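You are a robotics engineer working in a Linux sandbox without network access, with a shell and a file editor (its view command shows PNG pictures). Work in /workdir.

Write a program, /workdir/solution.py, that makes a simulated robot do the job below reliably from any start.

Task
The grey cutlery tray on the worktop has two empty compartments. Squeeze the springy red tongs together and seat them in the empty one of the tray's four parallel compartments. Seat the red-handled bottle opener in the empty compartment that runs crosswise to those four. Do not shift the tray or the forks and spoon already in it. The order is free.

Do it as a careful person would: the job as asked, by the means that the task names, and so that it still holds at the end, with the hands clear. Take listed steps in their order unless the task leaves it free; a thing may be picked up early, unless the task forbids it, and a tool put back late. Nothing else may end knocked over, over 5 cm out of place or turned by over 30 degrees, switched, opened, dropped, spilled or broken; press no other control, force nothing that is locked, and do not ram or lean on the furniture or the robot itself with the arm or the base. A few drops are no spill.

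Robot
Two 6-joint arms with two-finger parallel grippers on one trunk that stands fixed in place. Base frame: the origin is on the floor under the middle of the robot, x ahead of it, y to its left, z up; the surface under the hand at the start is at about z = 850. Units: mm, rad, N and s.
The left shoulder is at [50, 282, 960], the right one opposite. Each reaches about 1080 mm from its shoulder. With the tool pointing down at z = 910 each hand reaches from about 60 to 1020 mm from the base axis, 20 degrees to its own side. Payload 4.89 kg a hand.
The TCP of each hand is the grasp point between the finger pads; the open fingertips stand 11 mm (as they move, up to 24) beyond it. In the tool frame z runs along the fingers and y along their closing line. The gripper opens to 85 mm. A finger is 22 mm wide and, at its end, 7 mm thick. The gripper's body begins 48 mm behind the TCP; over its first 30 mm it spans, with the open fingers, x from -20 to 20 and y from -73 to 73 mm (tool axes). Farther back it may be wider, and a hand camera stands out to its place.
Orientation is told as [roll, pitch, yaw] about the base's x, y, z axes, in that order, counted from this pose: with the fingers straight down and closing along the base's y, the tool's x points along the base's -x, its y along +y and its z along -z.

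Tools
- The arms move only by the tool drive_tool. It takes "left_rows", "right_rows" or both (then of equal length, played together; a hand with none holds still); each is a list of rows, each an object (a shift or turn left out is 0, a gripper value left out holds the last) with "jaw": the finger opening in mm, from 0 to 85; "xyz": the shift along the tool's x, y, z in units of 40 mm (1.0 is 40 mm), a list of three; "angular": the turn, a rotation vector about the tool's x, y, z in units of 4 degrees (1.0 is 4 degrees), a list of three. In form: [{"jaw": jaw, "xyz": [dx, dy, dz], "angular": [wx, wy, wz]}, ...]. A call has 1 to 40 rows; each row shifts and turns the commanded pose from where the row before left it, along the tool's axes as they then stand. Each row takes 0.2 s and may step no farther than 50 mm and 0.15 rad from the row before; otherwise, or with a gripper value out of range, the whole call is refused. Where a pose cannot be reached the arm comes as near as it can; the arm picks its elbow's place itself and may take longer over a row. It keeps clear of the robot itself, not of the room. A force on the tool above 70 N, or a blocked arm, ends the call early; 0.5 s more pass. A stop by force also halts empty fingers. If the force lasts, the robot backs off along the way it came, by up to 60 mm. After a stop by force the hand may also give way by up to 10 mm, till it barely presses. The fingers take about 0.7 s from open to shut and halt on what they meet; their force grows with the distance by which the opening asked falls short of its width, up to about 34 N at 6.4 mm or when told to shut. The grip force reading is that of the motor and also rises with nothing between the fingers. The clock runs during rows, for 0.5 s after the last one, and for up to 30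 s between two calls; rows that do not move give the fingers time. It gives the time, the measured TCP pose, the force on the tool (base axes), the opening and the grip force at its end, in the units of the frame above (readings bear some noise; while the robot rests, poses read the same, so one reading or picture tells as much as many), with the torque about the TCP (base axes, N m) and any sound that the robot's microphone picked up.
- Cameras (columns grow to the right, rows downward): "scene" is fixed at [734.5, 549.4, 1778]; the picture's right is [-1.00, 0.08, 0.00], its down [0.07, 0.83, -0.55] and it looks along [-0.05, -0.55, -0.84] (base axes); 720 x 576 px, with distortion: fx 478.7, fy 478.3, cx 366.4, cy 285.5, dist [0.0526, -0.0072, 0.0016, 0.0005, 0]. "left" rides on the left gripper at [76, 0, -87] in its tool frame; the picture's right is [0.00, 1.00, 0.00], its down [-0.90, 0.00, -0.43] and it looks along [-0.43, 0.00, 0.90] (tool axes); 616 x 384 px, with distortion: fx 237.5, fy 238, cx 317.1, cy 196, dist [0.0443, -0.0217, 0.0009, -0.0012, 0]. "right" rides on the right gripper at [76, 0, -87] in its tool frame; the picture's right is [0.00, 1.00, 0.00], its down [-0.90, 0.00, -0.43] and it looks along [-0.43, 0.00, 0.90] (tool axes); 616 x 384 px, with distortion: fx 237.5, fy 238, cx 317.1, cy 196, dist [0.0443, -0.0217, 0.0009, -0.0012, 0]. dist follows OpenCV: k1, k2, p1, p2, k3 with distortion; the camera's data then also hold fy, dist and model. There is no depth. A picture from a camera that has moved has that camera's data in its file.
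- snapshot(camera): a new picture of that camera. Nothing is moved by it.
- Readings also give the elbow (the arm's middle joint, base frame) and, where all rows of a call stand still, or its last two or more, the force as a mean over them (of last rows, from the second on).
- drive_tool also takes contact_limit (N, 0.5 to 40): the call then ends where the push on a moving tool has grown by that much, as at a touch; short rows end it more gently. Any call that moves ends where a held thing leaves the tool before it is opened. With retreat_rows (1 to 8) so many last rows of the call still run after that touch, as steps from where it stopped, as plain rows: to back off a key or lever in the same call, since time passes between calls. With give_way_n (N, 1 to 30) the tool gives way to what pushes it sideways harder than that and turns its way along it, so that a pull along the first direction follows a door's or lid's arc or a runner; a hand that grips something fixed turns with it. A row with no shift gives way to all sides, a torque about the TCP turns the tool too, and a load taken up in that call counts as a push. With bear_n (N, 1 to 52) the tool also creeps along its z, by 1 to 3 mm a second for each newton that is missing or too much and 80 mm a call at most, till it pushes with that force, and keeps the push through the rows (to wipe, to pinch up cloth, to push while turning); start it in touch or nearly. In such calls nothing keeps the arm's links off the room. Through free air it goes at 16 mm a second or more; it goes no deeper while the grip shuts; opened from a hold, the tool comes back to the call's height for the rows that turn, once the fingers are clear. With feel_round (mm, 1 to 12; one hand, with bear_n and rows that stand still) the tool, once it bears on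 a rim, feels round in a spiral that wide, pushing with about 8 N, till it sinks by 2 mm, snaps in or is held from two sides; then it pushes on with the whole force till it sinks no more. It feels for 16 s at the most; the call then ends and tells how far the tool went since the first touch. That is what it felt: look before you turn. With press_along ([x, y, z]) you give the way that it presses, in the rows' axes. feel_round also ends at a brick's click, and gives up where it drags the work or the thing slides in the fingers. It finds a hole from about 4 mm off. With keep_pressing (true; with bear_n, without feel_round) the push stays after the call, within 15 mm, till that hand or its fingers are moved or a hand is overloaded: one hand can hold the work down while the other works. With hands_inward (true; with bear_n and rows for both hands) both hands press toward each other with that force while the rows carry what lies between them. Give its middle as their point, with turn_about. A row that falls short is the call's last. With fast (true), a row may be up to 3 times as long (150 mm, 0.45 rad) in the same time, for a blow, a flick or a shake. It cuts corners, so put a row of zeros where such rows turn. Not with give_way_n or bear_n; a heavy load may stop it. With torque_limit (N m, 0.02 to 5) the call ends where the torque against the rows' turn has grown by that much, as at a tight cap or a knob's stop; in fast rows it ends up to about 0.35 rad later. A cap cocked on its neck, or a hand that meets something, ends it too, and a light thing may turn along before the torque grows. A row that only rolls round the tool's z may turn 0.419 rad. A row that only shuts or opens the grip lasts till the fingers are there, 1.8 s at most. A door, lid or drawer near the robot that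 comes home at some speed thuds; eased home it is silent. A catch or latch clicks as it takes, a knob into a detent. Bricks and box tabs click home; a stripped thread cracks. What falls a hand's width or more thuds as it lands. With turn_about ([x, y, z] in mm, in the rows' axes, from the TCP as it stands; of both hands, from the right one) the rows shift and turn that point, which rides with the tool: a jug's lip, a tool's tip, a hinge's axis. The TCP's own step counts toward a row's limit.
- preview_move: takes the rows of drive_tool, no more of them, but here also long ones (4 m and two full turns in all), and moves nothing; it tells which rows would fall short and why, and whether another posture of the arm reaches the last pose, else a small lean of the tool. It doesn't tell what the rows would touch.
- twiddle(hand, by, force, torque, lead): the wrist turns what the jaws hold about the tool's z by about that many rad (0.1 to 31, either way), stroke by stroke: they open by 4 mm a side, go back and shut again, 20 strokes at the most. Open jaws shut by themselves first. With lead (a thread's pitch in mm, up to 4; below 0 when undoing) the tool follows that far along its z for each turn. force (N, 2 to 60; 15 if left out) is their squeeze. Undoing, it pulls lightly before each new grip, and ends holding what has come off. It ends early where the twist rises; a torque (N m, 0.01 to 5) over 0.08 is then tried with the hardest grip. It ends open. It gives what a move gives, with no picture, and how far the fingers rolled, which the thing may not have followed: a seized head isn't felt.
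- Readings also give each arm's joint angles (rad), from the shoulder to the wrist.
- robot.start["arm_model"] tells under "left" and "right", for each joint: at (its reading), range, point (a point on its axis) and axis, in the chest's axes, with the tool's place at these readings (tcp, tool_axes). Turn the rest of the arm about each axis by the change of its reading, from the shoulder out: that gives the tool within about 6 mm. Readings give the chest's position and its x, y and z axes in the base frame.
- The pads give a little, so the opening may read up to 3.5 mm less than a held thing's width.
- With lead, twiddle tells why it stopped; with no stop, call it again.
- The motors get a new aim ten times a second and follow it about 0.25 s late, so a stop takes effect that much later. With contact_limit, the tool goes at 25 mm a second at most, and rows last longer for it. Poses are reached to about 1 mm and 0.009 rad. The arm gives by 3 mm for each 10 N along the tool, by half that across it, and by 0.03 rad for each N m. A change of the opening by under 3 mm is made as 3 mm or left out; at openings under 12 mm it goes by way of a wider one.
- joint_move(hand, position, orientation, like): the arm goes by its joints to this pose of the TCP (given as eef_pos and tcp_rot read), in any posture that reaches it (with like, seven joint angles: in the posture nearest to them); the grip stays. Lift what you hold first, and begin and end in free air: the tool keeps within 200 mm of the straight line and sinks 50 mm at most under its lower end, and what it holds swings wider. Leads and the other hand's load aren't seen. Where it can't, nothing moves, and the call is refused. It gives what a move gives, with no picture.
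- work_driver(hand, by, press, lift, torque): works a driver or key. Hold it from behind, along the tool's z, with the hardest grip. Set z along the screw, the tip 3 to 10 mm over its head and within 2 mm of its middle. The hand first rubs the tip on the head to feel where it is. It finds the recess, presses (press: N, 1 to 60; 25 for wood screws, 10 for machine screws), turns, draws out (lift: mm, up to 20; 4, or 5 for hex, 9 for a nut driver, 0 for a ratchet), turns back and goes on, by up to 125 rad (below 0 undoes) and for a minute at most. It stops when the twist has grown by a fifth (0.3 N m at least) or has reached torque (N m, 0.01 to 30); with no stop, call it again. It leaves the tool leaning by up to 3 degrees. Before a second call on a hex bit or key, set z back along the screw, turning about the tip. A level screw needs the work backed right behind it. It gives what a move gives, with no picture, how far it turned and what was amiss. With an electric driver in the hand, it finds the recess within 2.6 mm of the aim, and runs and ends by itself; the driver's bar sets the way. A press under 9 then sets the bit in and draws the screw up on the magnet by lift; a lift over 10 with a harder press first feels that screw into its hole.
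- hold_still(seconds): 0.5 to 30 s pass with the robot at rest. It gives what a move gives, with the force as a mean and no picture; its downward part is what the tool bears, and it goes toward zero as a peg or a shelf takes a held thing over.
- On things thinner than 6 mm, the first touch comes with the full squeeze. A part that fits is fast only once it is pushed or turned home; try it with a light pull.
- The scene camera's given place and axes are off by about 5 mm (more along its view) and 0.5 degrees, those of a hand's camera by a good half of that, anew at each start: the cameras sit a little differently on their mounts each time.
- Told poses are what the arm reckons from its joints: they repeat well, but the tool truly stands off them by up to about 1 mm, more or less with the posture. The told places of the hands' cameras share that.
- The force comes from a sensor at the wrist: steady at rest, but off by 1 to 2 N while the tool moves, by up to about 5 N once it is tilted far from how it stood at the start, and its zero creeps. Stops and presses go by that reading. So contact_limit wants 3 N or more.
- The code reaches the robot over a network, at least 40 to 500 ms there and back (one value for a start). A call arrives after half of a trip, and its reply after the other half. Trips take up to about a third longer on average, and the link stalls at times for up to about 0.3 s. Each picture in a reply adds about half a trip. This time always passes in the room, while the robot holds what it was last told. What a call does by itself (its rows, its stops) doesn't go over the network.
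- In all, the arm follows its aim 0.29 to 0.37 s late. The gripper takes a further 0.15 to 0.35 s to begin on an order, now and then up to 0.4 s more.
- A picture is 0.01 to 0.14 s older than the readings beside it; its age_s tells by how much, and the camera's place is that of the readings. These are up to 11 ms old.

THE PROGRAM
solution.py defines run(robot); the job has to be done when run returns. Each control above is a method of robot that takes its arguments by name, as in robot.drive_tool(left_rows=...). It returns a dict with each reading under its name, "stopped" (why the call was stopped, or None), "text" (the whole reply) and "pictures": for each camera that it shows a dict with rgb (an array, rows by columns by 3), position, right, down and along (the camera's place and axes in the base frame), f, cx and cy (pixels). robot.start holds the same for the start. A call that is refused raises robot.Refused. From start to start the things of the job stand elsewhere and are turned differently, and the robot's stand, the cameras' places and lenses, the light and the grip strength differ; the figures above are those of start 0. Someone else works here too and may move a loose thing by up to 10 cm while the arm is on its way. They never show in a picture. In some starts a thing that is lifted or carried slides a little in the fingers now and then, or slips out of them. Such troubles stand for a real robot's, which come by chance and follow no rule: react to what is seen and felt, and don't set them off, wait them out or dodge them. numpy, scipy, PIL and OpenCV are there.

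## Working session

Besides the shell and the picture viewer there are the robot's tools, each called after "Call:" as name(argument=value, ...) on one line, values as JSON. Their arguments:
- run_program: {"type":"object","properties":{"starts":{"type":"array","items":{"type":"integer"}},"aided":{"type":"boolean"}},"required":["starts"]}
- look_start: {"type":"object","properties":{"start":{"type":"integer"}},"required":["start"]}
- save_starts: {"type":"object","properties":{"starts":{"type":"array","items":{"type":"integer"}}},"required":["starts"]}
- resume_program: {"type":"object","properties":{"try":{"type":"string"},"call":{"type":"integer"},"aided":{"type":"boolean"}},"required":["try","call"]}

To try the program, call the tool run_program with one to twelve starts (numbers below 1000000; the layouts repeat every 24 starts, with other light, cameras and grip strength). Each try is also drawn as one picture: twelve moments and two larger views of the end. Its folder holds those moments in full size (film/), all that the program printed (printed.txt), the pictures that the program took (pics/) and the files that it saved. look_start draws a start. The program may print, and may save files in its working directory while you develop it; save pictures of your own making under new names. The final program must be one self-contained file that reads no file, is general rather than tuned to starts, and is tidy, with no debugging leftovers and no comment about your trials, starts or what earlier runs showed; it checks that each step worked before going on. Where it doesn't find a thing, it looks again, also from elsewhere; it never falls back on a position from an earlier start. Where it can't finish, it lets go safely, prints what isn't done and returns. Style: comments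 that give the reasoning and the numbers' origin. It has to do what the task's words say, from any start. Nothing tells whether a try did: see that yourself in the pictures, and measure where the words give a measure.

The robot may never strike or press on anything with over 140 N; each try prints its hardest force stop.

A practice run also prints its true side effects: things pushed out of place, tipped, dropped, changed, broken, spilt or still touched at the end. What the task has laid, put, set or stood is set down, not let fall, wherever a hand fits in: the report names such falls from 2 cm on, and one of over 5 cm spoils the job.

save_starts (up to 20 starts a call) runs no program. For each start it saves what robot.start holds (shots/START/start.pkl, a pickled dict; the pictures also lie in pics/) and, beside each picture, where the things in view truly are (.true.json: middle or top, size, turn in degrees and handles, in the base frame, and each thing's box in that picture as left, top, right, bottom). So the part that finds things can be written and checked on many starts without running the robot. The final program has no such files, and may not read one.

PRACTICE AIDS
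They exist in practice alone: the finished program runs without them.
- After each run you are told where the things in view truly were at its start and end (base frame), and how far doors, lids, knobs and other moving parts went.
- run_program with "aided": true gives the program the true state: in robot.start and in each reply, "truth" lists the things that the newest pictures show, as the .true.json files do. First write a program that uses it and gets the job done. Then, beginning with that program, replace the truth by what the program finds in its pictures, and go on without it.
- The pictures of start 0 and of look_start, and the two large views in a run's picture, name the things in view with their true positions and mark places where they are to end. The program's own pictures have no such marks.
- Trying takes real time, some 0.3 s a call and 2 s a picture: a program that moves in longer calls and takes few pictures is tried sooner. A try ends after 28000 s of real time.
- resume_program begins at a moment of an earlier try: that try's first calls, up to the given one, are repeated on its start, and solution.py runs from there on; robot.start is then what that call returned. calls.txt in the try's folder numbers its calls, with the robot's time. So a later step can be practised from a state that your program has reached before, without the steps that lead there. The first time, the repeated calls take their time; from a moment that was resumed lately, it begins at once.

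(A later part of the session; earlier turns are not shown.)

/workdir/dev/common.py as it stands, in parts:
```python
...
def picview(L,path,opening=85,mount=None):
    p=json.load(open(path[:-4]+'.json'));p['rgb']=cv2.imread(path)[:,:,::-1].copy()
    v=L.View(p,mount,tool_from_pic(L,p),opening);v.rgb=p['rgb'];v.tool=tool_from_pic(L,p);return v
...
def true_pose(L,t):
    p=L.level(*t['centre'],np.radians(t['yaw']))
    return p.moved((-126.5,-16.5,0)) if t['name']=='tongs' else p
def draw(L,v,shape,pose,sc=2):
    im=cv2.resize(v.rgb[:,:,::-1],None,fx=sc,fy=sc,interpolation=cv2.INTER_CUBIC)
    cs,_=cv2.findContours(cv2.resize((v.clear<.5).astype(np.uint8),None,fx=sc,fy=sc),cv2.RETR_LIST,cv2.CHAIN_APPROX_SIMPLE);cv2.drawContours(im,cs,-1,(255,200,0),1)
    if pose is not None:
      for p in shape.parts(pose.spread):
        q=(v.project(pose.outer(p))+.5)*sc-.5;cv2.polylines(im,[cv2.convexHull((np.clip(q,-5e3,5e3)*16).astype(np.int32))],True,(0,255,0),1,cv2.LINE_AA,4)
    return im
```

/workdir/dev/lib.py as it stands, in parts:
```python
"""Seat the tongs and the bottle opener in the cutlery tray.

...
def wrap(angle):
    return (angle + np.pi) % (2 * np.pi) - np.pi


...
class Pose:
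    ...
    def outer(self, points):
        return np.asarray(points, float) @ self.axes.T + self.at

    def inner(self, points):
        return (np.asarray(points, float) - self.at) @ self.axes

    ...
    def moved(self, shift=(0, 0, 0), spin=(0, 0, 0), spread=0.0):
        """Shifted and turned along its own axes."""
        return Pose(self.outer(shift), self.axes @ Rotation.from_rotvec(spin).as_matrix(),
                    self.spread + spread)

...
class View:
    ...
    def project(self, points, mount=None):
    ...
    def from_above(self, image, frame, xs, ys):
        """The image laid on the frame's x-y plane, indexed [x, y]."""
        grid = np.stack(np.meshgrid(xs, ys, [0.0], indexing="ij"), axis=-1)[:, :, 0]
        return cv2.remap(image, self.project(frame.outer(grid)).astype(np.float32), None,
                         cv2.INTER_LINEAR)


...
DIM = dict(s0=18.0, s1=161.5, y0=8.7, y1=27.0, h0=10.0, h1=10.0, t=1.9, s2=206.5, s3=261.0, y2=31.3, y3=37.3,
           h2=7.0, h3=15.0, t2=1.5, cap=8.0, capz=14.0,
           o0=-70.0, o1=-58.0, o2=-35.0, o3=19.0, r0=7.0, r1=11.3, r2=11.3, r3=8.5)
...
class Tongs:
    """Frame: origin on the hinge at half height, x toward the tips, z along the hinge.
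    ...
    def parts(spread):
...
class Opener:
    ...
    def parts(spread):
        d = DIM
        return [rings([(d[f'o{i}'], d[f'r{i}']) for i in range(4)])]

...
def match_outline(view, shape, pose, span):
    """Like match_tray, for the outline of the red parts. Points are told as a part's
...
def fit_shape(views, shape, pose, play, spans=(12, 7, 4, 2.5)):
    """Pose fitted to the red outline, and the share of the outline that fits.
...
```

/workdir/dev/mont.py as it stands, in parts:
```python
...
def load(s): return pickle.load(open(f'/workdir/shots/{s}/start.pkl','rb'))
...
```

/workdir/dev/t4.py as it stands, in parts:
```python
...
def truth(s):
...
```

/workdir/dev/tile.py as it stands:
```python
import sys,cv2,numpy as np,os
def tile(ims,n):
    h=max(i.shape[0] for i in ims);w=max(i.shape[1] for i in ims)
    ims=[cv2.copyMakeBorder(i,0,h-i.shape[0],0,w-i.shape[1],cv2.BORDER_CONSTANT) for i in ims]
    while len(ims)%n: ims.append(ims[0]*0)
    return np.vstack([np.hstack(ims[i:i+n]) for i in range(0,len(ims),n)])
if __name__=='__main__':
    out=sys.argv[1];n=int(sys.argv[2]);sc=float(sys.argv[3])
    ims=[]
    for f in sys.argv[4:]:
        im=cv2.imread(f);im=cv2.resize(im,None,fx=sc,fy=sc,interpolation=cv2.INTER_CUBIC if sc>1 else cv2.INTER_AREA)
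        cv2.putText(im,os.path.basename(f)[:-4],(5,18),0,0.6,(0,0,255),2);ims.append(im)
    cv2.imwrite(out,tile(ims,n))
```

View /workdir/dev/m1.png

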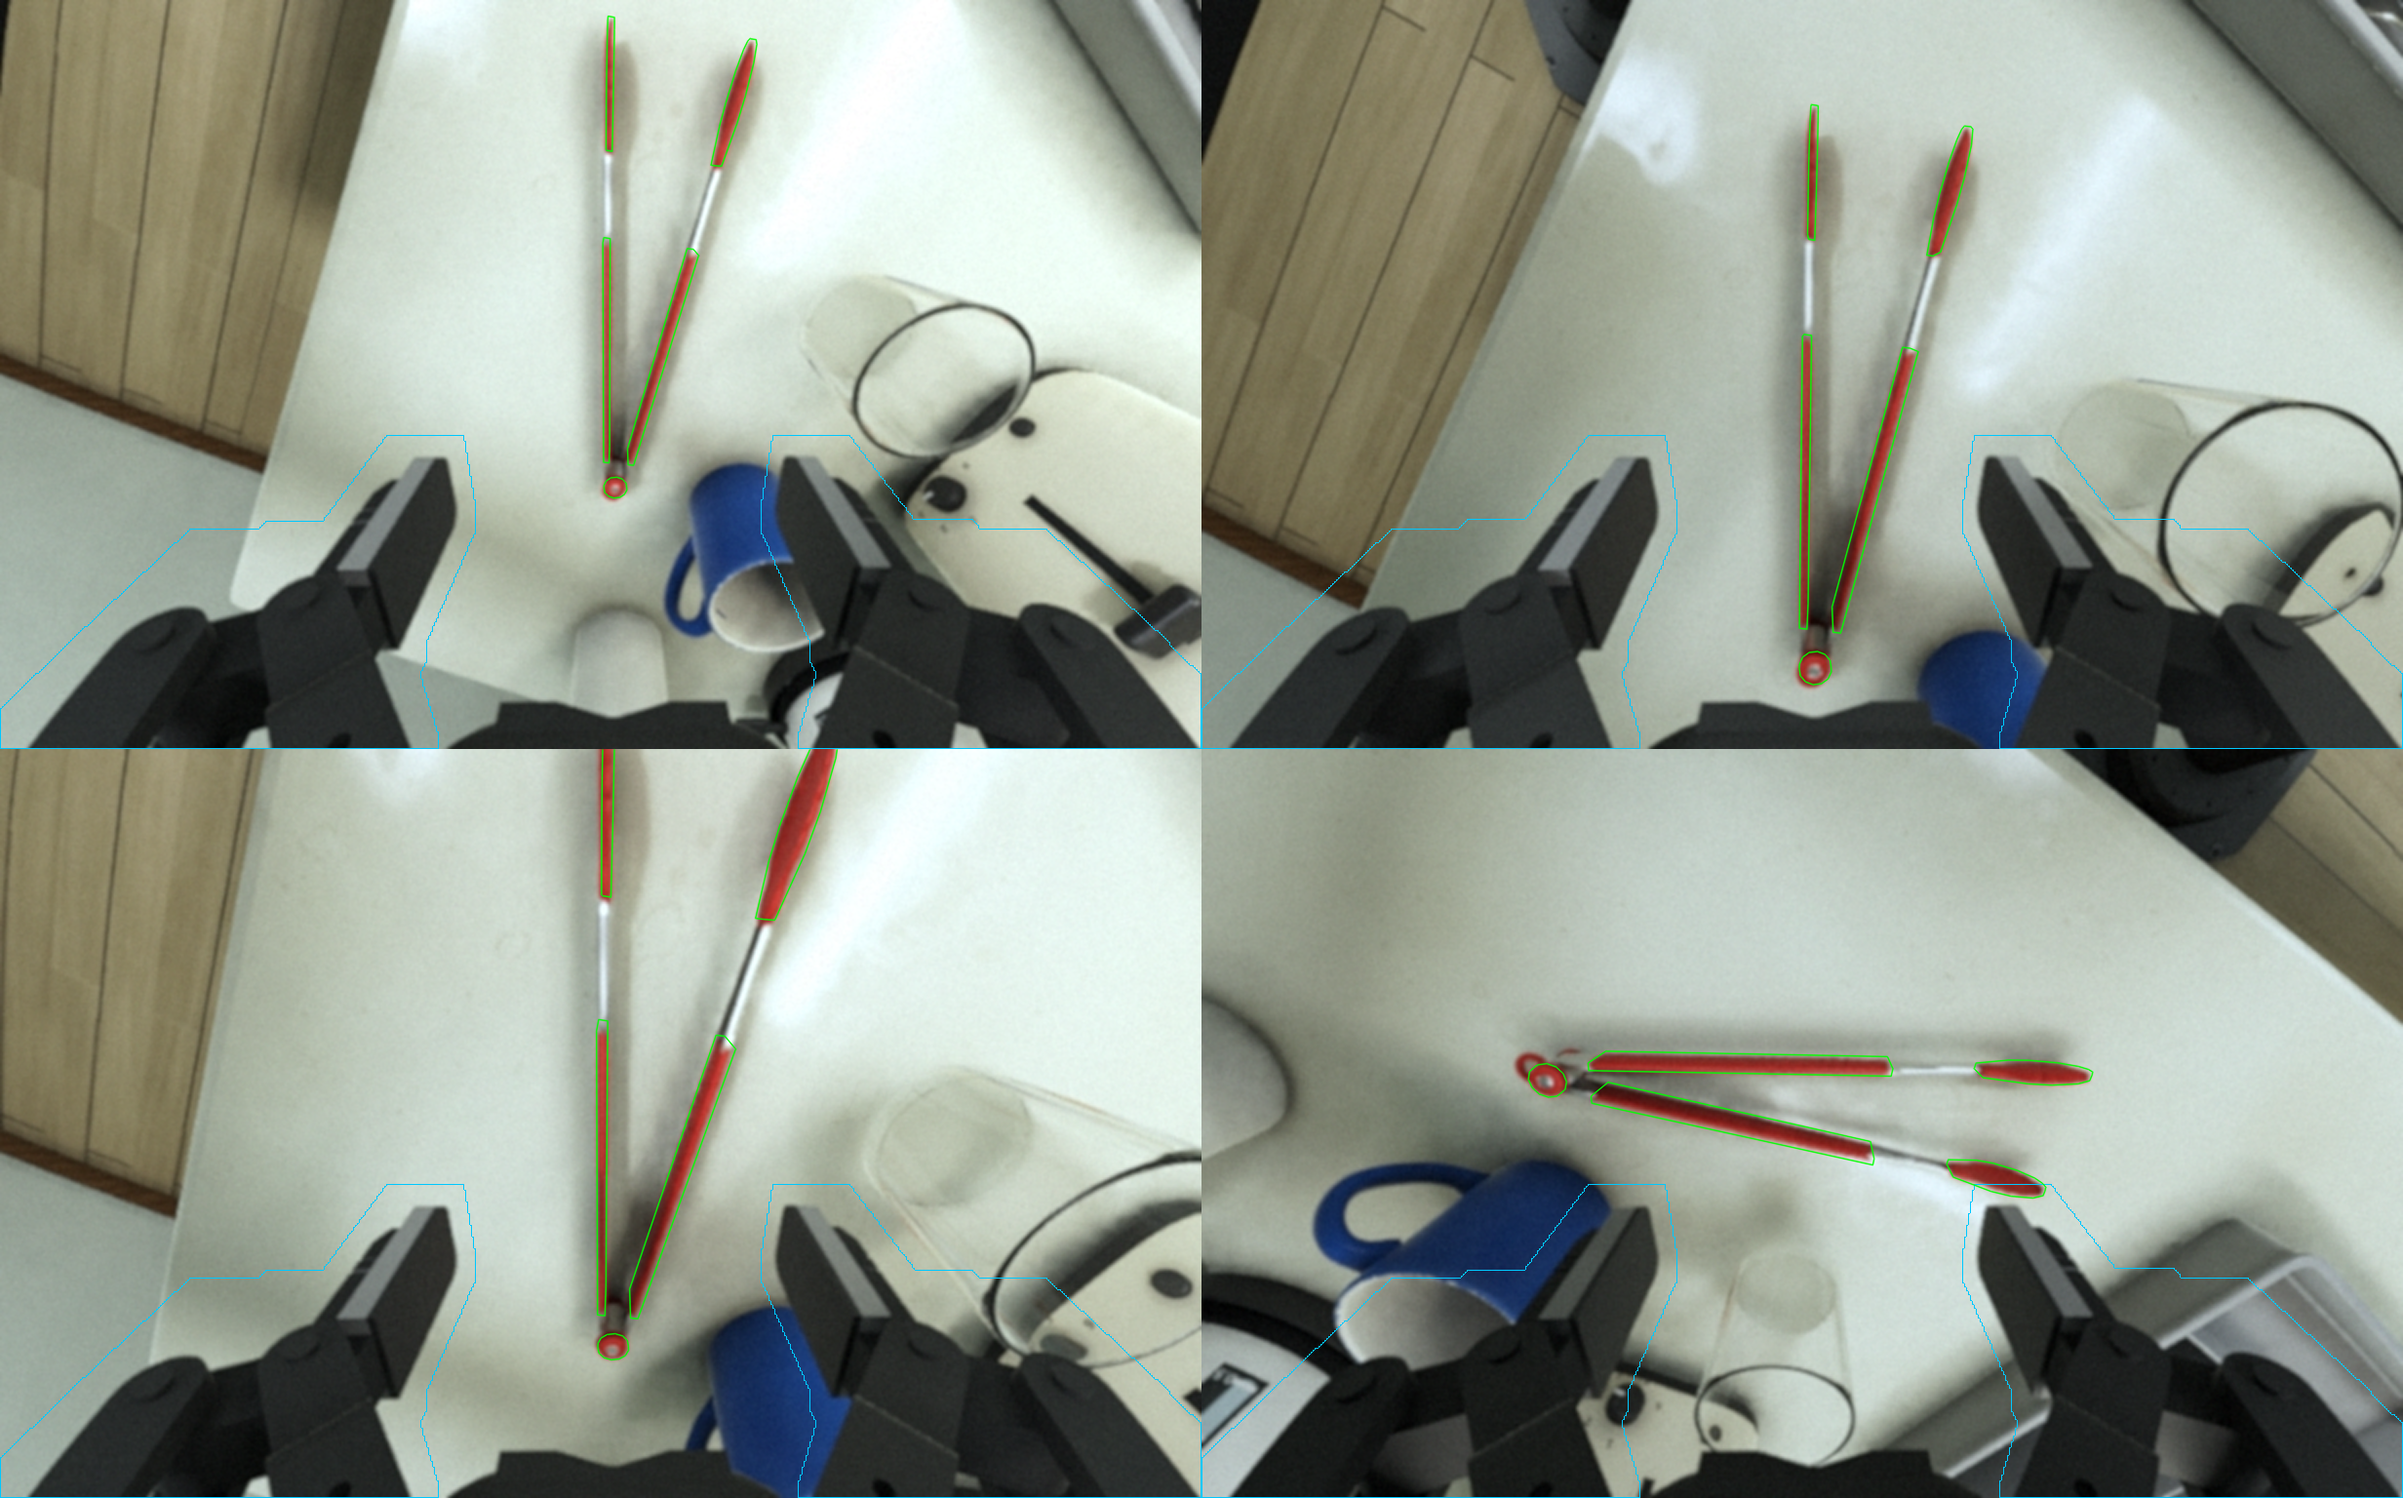

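```bash
cd /workdir/dev; cat > t8.py <<'E'
from common import *
import lib as L
from scipy.optimize import least_squares
D='/workdir/runs/003_start0/pics/'
mount=np.load('mount3.npy')
T=truth(0)
V=[picview(L,D+f'{n:03d}_right.png',85,mount) for n in (20,22,25,27,29,32)]
tp=true_pose(L,T['tongs'])
keys='s0 s1 y0 y1 h0 h1 t s2 s3 y2 y3 h2 h3 t2 cap capz'.split()
x0=np.array([L.DIM[k] for k in keys]);x=np.r_[x0,0,0,0,0]
def setx(x):
    L.DIM.update(dict(zip(keys,x)));return tp.moved((x[-4],x[-3],0),(0,0,x[-2]/200))
for span in (5,3,2.5,2,2):
    p=setx(x);M=[L.match_outline(v,L.Tongs,p,span) for v in V]
    def miss(x):
        p=setx(x);c=p.outer(np.vstack(L.Tongs.parts(0)));r=[]
        for v,(rows,_) in zip(V,M):
            a,b=v.project(c[rows[:,0].astype(int)]),v.project(c[rows[:,1].astype(int)])
            r.append(((a+rows[:,2:3]*(b-a)-rows[:,3:5])*rows[:,5:]).sum(1)+x[-1])
        return np.concatenate(r)
    x=least_squares(lambda x:np.r_[miss(x),(x[:-4]-x0)/8],x,loss='soft_l1',f_scale=.4).x
    r=miss(x);print(span,len(r),sum(n for _,n in M),np.sqrt((r**2).mean()),np.median(abs(r)))
print({k:round(v,2) for k,v in zip(keys,x)},x[-4:])
p=setx(x)
ims=[]
for v in V:
    im=draw(L,v,L.Tongs,p,5);c=np.vstack([v.project(p.outer(q)) for q in L.Tongs.parts(0)])*5
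    a=np.maximum(c.min(0)-60,0).astype(int);b=(c.max(0)+60).astype(int);im=im[a[1]:b[1],a[0]:b[0]]
    if im.shape[0]>im.shape[1]:im=np.rot90(im)
    o=np.zeros((480,1900,3),np.uint8);im=im[:480,:1900];o[:im.shape[0],:im.shape[1]]=im;ims.append(o)
cv2.imwrite('m1.png',tile([ims[i] for i in (1,3,4)],1))
E
python3 t8.py
```

```text
5 1629 1817 1.0897685154640355 0.3130586742756174
3 1668 1694 0.6126699580682808 0.3106179385863425
2.5 1691 1716 0.5696414078072708 0.3174174279942338
2 1692 1726 0.5500084043969797 0.3155193577807981
2 1693 1726 0.5511056283116559 0.3175346210864197
{'s0': np.float64(18.25), 's1': np.float64(159.53), 'y0': np.float64(8.38), 'y1': np.float64(24.39), 'h0': np.float64(7.11), 'h1': np.float64(6.5), 't': np.float64(1.42), 's2': np.float64(206.13), 's3': np.float64(259.05), 'y2': np.float64(28.76), 'y3': np.float64(34.12), 'h2': np.float64(2.61), 'h3': np.float64(11.53), 't2': np.float64(1.4), 'cap': np.float64(7.53), 'capz': np.float64(14.48)} [ 0.23 -0.71  2.88  0.49]
```

View /workdir/dev/m1.png

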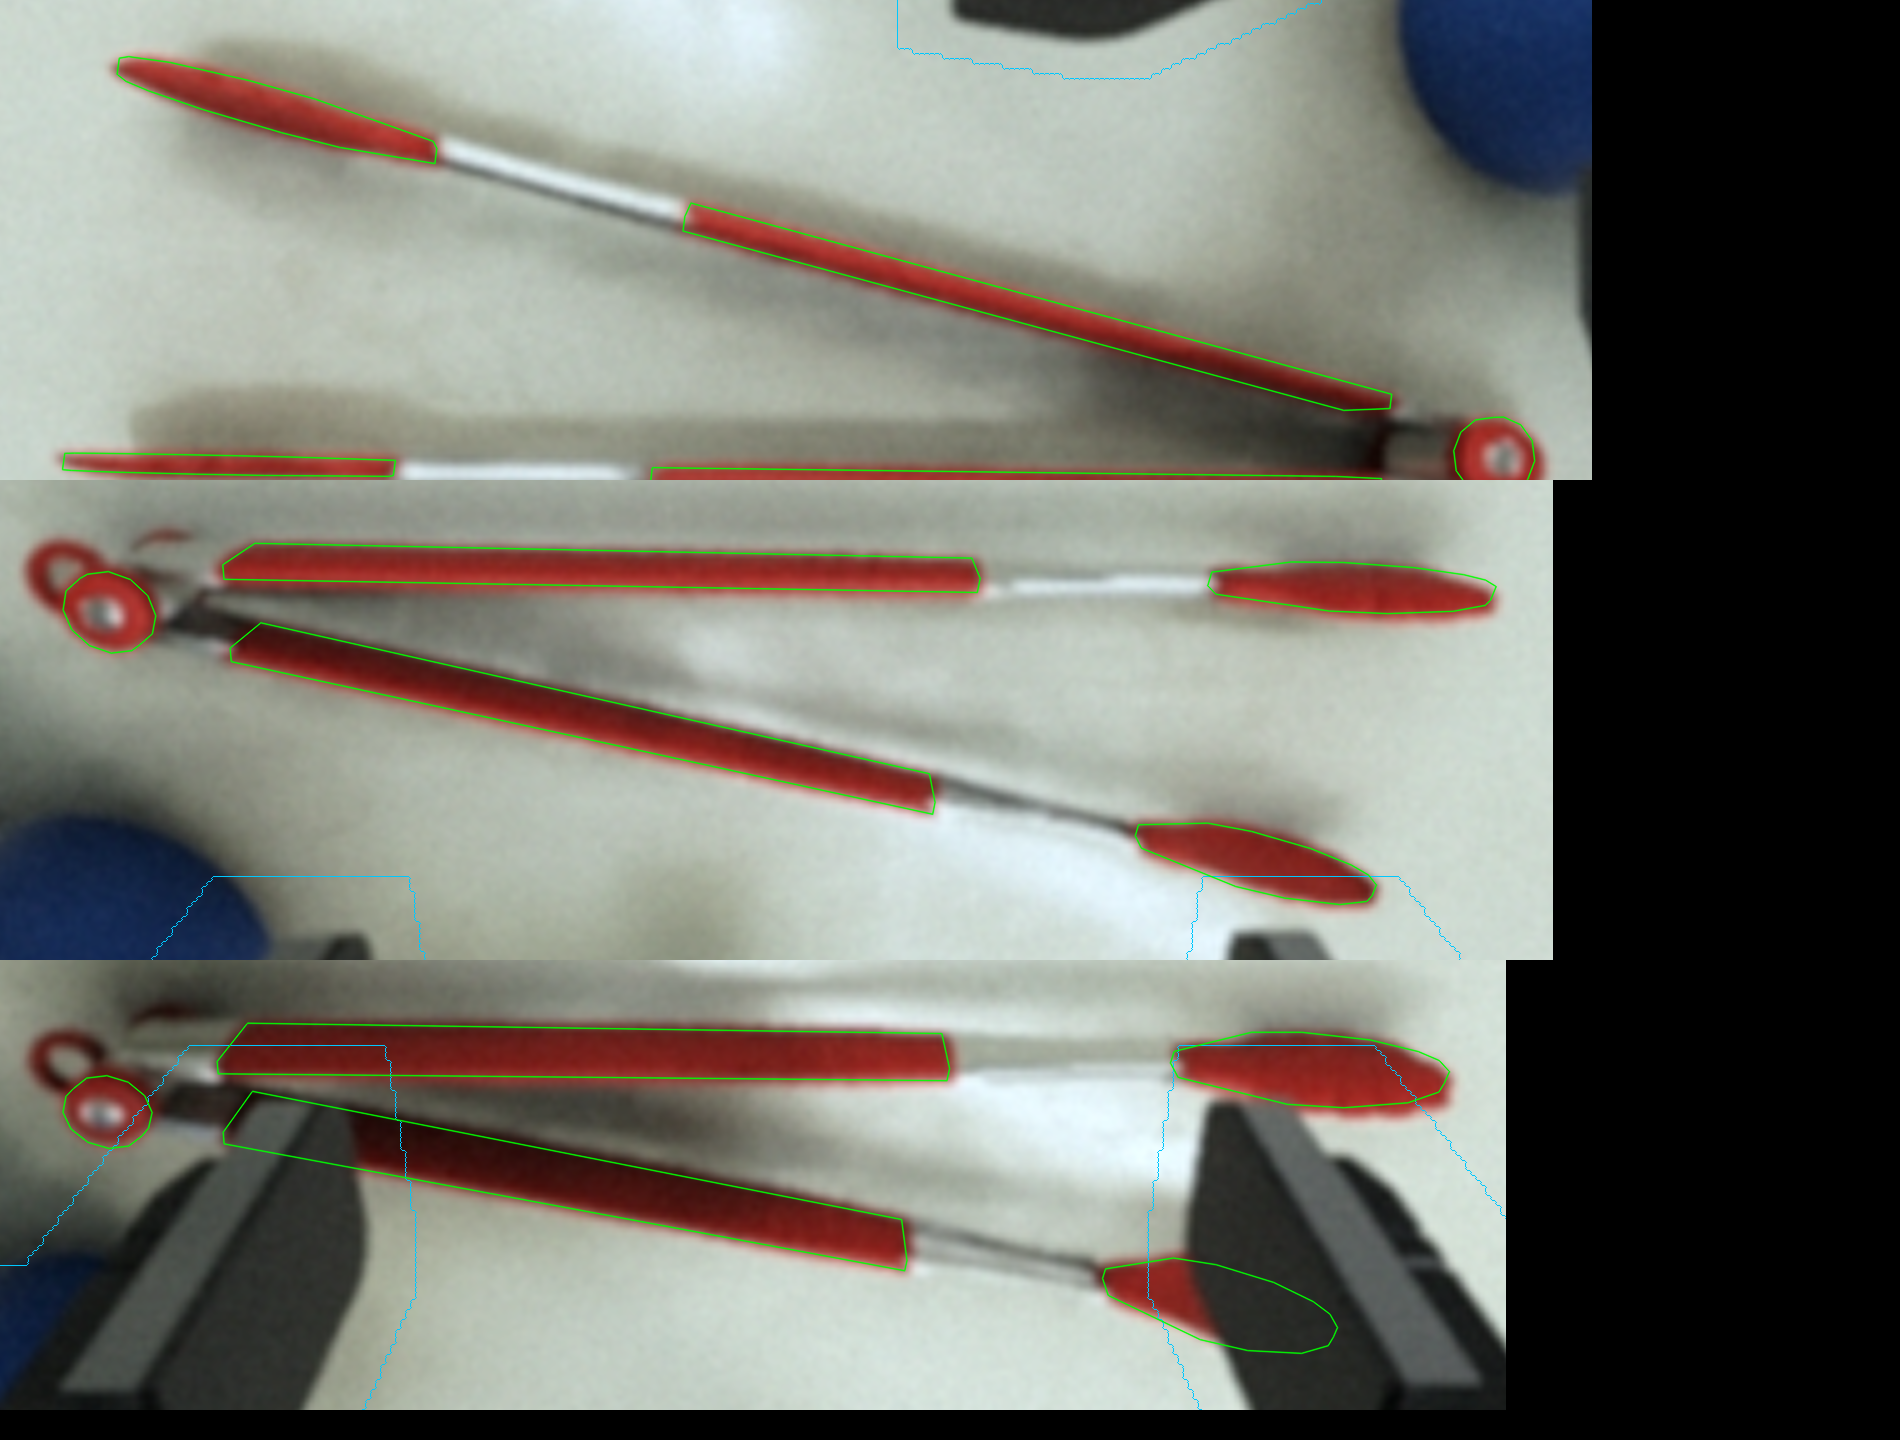

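```bash
cd /workdir/dev; cat > t9.py <<'E'
from common import *
import lib as L
D='/workdir/runs/003_start0/pics/'
T=truth(0);mount=np.zeros(6)
V=[picview(L,D+f'{n:03d}_left.png',85,mount) for n in (34,37,39,41,44)]
tp=true_pose(L,T['bottle opener'])
ims=[]
for v in V:
    p,q=L.fit_shape([v],L.Opener,tp,[10,10,0,0,0,.1,0]);print(tp.inner(p.at),np.degrees(L.wrap(p.yaw-tp.yaw)),q,v.tool.at)
    f=p.moved((-51,0,0),(0,0,np.pi));f,qf=L.fit_shape([v],L.Opener,f,[10,10,0,0,0,.1,0]);print('   flip',qf)
    xs=np.arange(-90,90,.2);ys=np.arange(-35,35,.2)
    im=np.ascontiguousarray(v.from_above(v.rgb,p,xs,ys).transpose(1,0,2)[:,:,::-1])
    for k in range(-90,91,10):
        cv2.line(im,(int((k+90)*5),0),(int((k+90)*5),10),(255,0,0));cv2.putText(im,str(k),(int((k+90)*5)-10,24),0,.4,(255,0,0))
    for k in range(-30,31,10):cv2.line(im,(0,int((k+35)*5)),(10,int((k+35)*5)),(255,0,0))
    ims.append(im)
cv2.imwrite('m1.png',tile(ims,2))
E
python3 t9.py
```

```text
[ 1.45 -0.44  0.  ] -0.6295164639216916 1.0 [ 625.95  357.56 1050.25]
   flip 0.6428571428571429
[ 1.76 -0.12  0.  ] -0.4225260695578278 0.9019607843137255 [625.95 356.87 940.43]
   flip 0.34
[-0.32  2.34  0.  ] -2.1881540790740037 0.9895833333333334 [624.95 356.12 940.38]
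   flip 0.4742268041237113
[-0.2   2.42  0.  ] -3.54033640025188 1.0 [565.58 365.48 939.81]
   flip 0.589041095890411
[-6.49  1.49  0.  ] -0.7162579521561816 0.9024390243902439 [624.86 355.55 940.36]
   flip 0.6951219512195121
```

View /workdir/dev/m1.png

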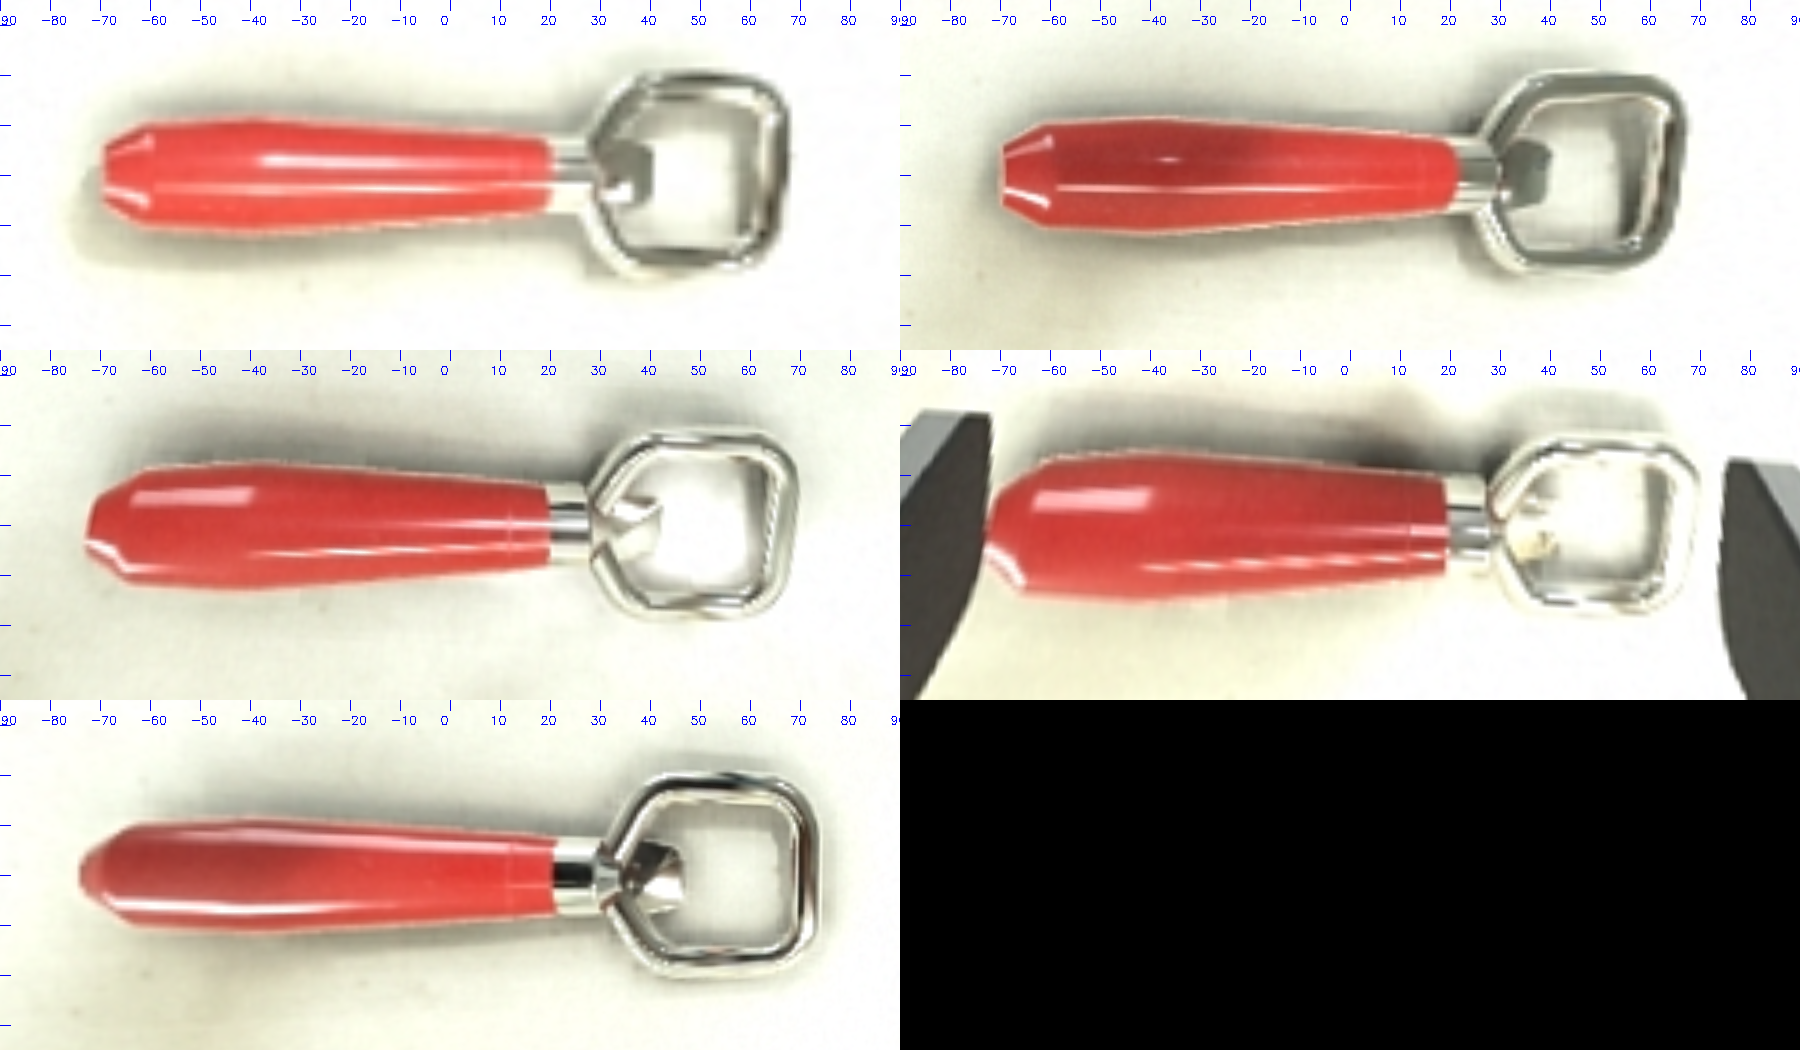

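```bash
cd /workdir/dev; python3 tile.py m1.png 3 1 ../shots/0/pics/000_scene.png ../shots/3/pics/000_scene.png ../shots/10/pics/000_scene.png ../shots/13/pics/000_scene.png ../shots/16/pics/000_scene.png ../shots/21/pics/000_scene.png; python3 - <<'E'
from common import *
import collections
A=collections.defaultdict(list)
for s in range(24):
    for k,t in truth(s).items():
        if isinstance(t,dict) and 'centre' in t:A[k].append(t['centre'][:2]+[t.get('foot_top_z',[0,t.get('top_z',0)])[1]])
for k,v in A.items():
    v=np.array(v);print(k,len(v),v.min(0),v.max(0))
E
```

```text
tongs 24 [ 453. -527.  880.] [ 698. -235.  886.]
bottle opener 24 [406. 190. 873.] [639. 488. 873.]
cereal bowl 24 [710. 220. 918.] [810. 320. 918.]
sponge 19 [680. 380. 882.] [780. 480. 882.]
fork 24 [ 527. -138.  876.] [839.  78. 876.]
tumbler 24 [ 665. -390.  942.] [ 765. -290.  942.]
cutlery tray 22 [519. -92. 900.] [775.  49. 900.]
spoon 23 [ 535. -129.  872.] [823.  80. 872.]
dish brush 13 [835. 240. 889.] [935. 340. 889.]
sink plug 4 [810. 430. 877.] [910. 530. 877.]
top left drawer 3 [642. 278.   0.] [692. 378.   0.]
toaster cancel button 16 [ 775. -390.    0.] [ 875. -290.    0.]
toaster browning dial 8 [ 771. -450.    0.] [ 871. -350.    0.]
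toaster lever 6 [ 881. -420.    0.] [ 931. -320.    0.]
mug 14 [ 675. -560.  945.] [ 775. -460.  945.]
toaster 2 [ 912. -420. 1040.] [ 962. -370. 1040.]
```

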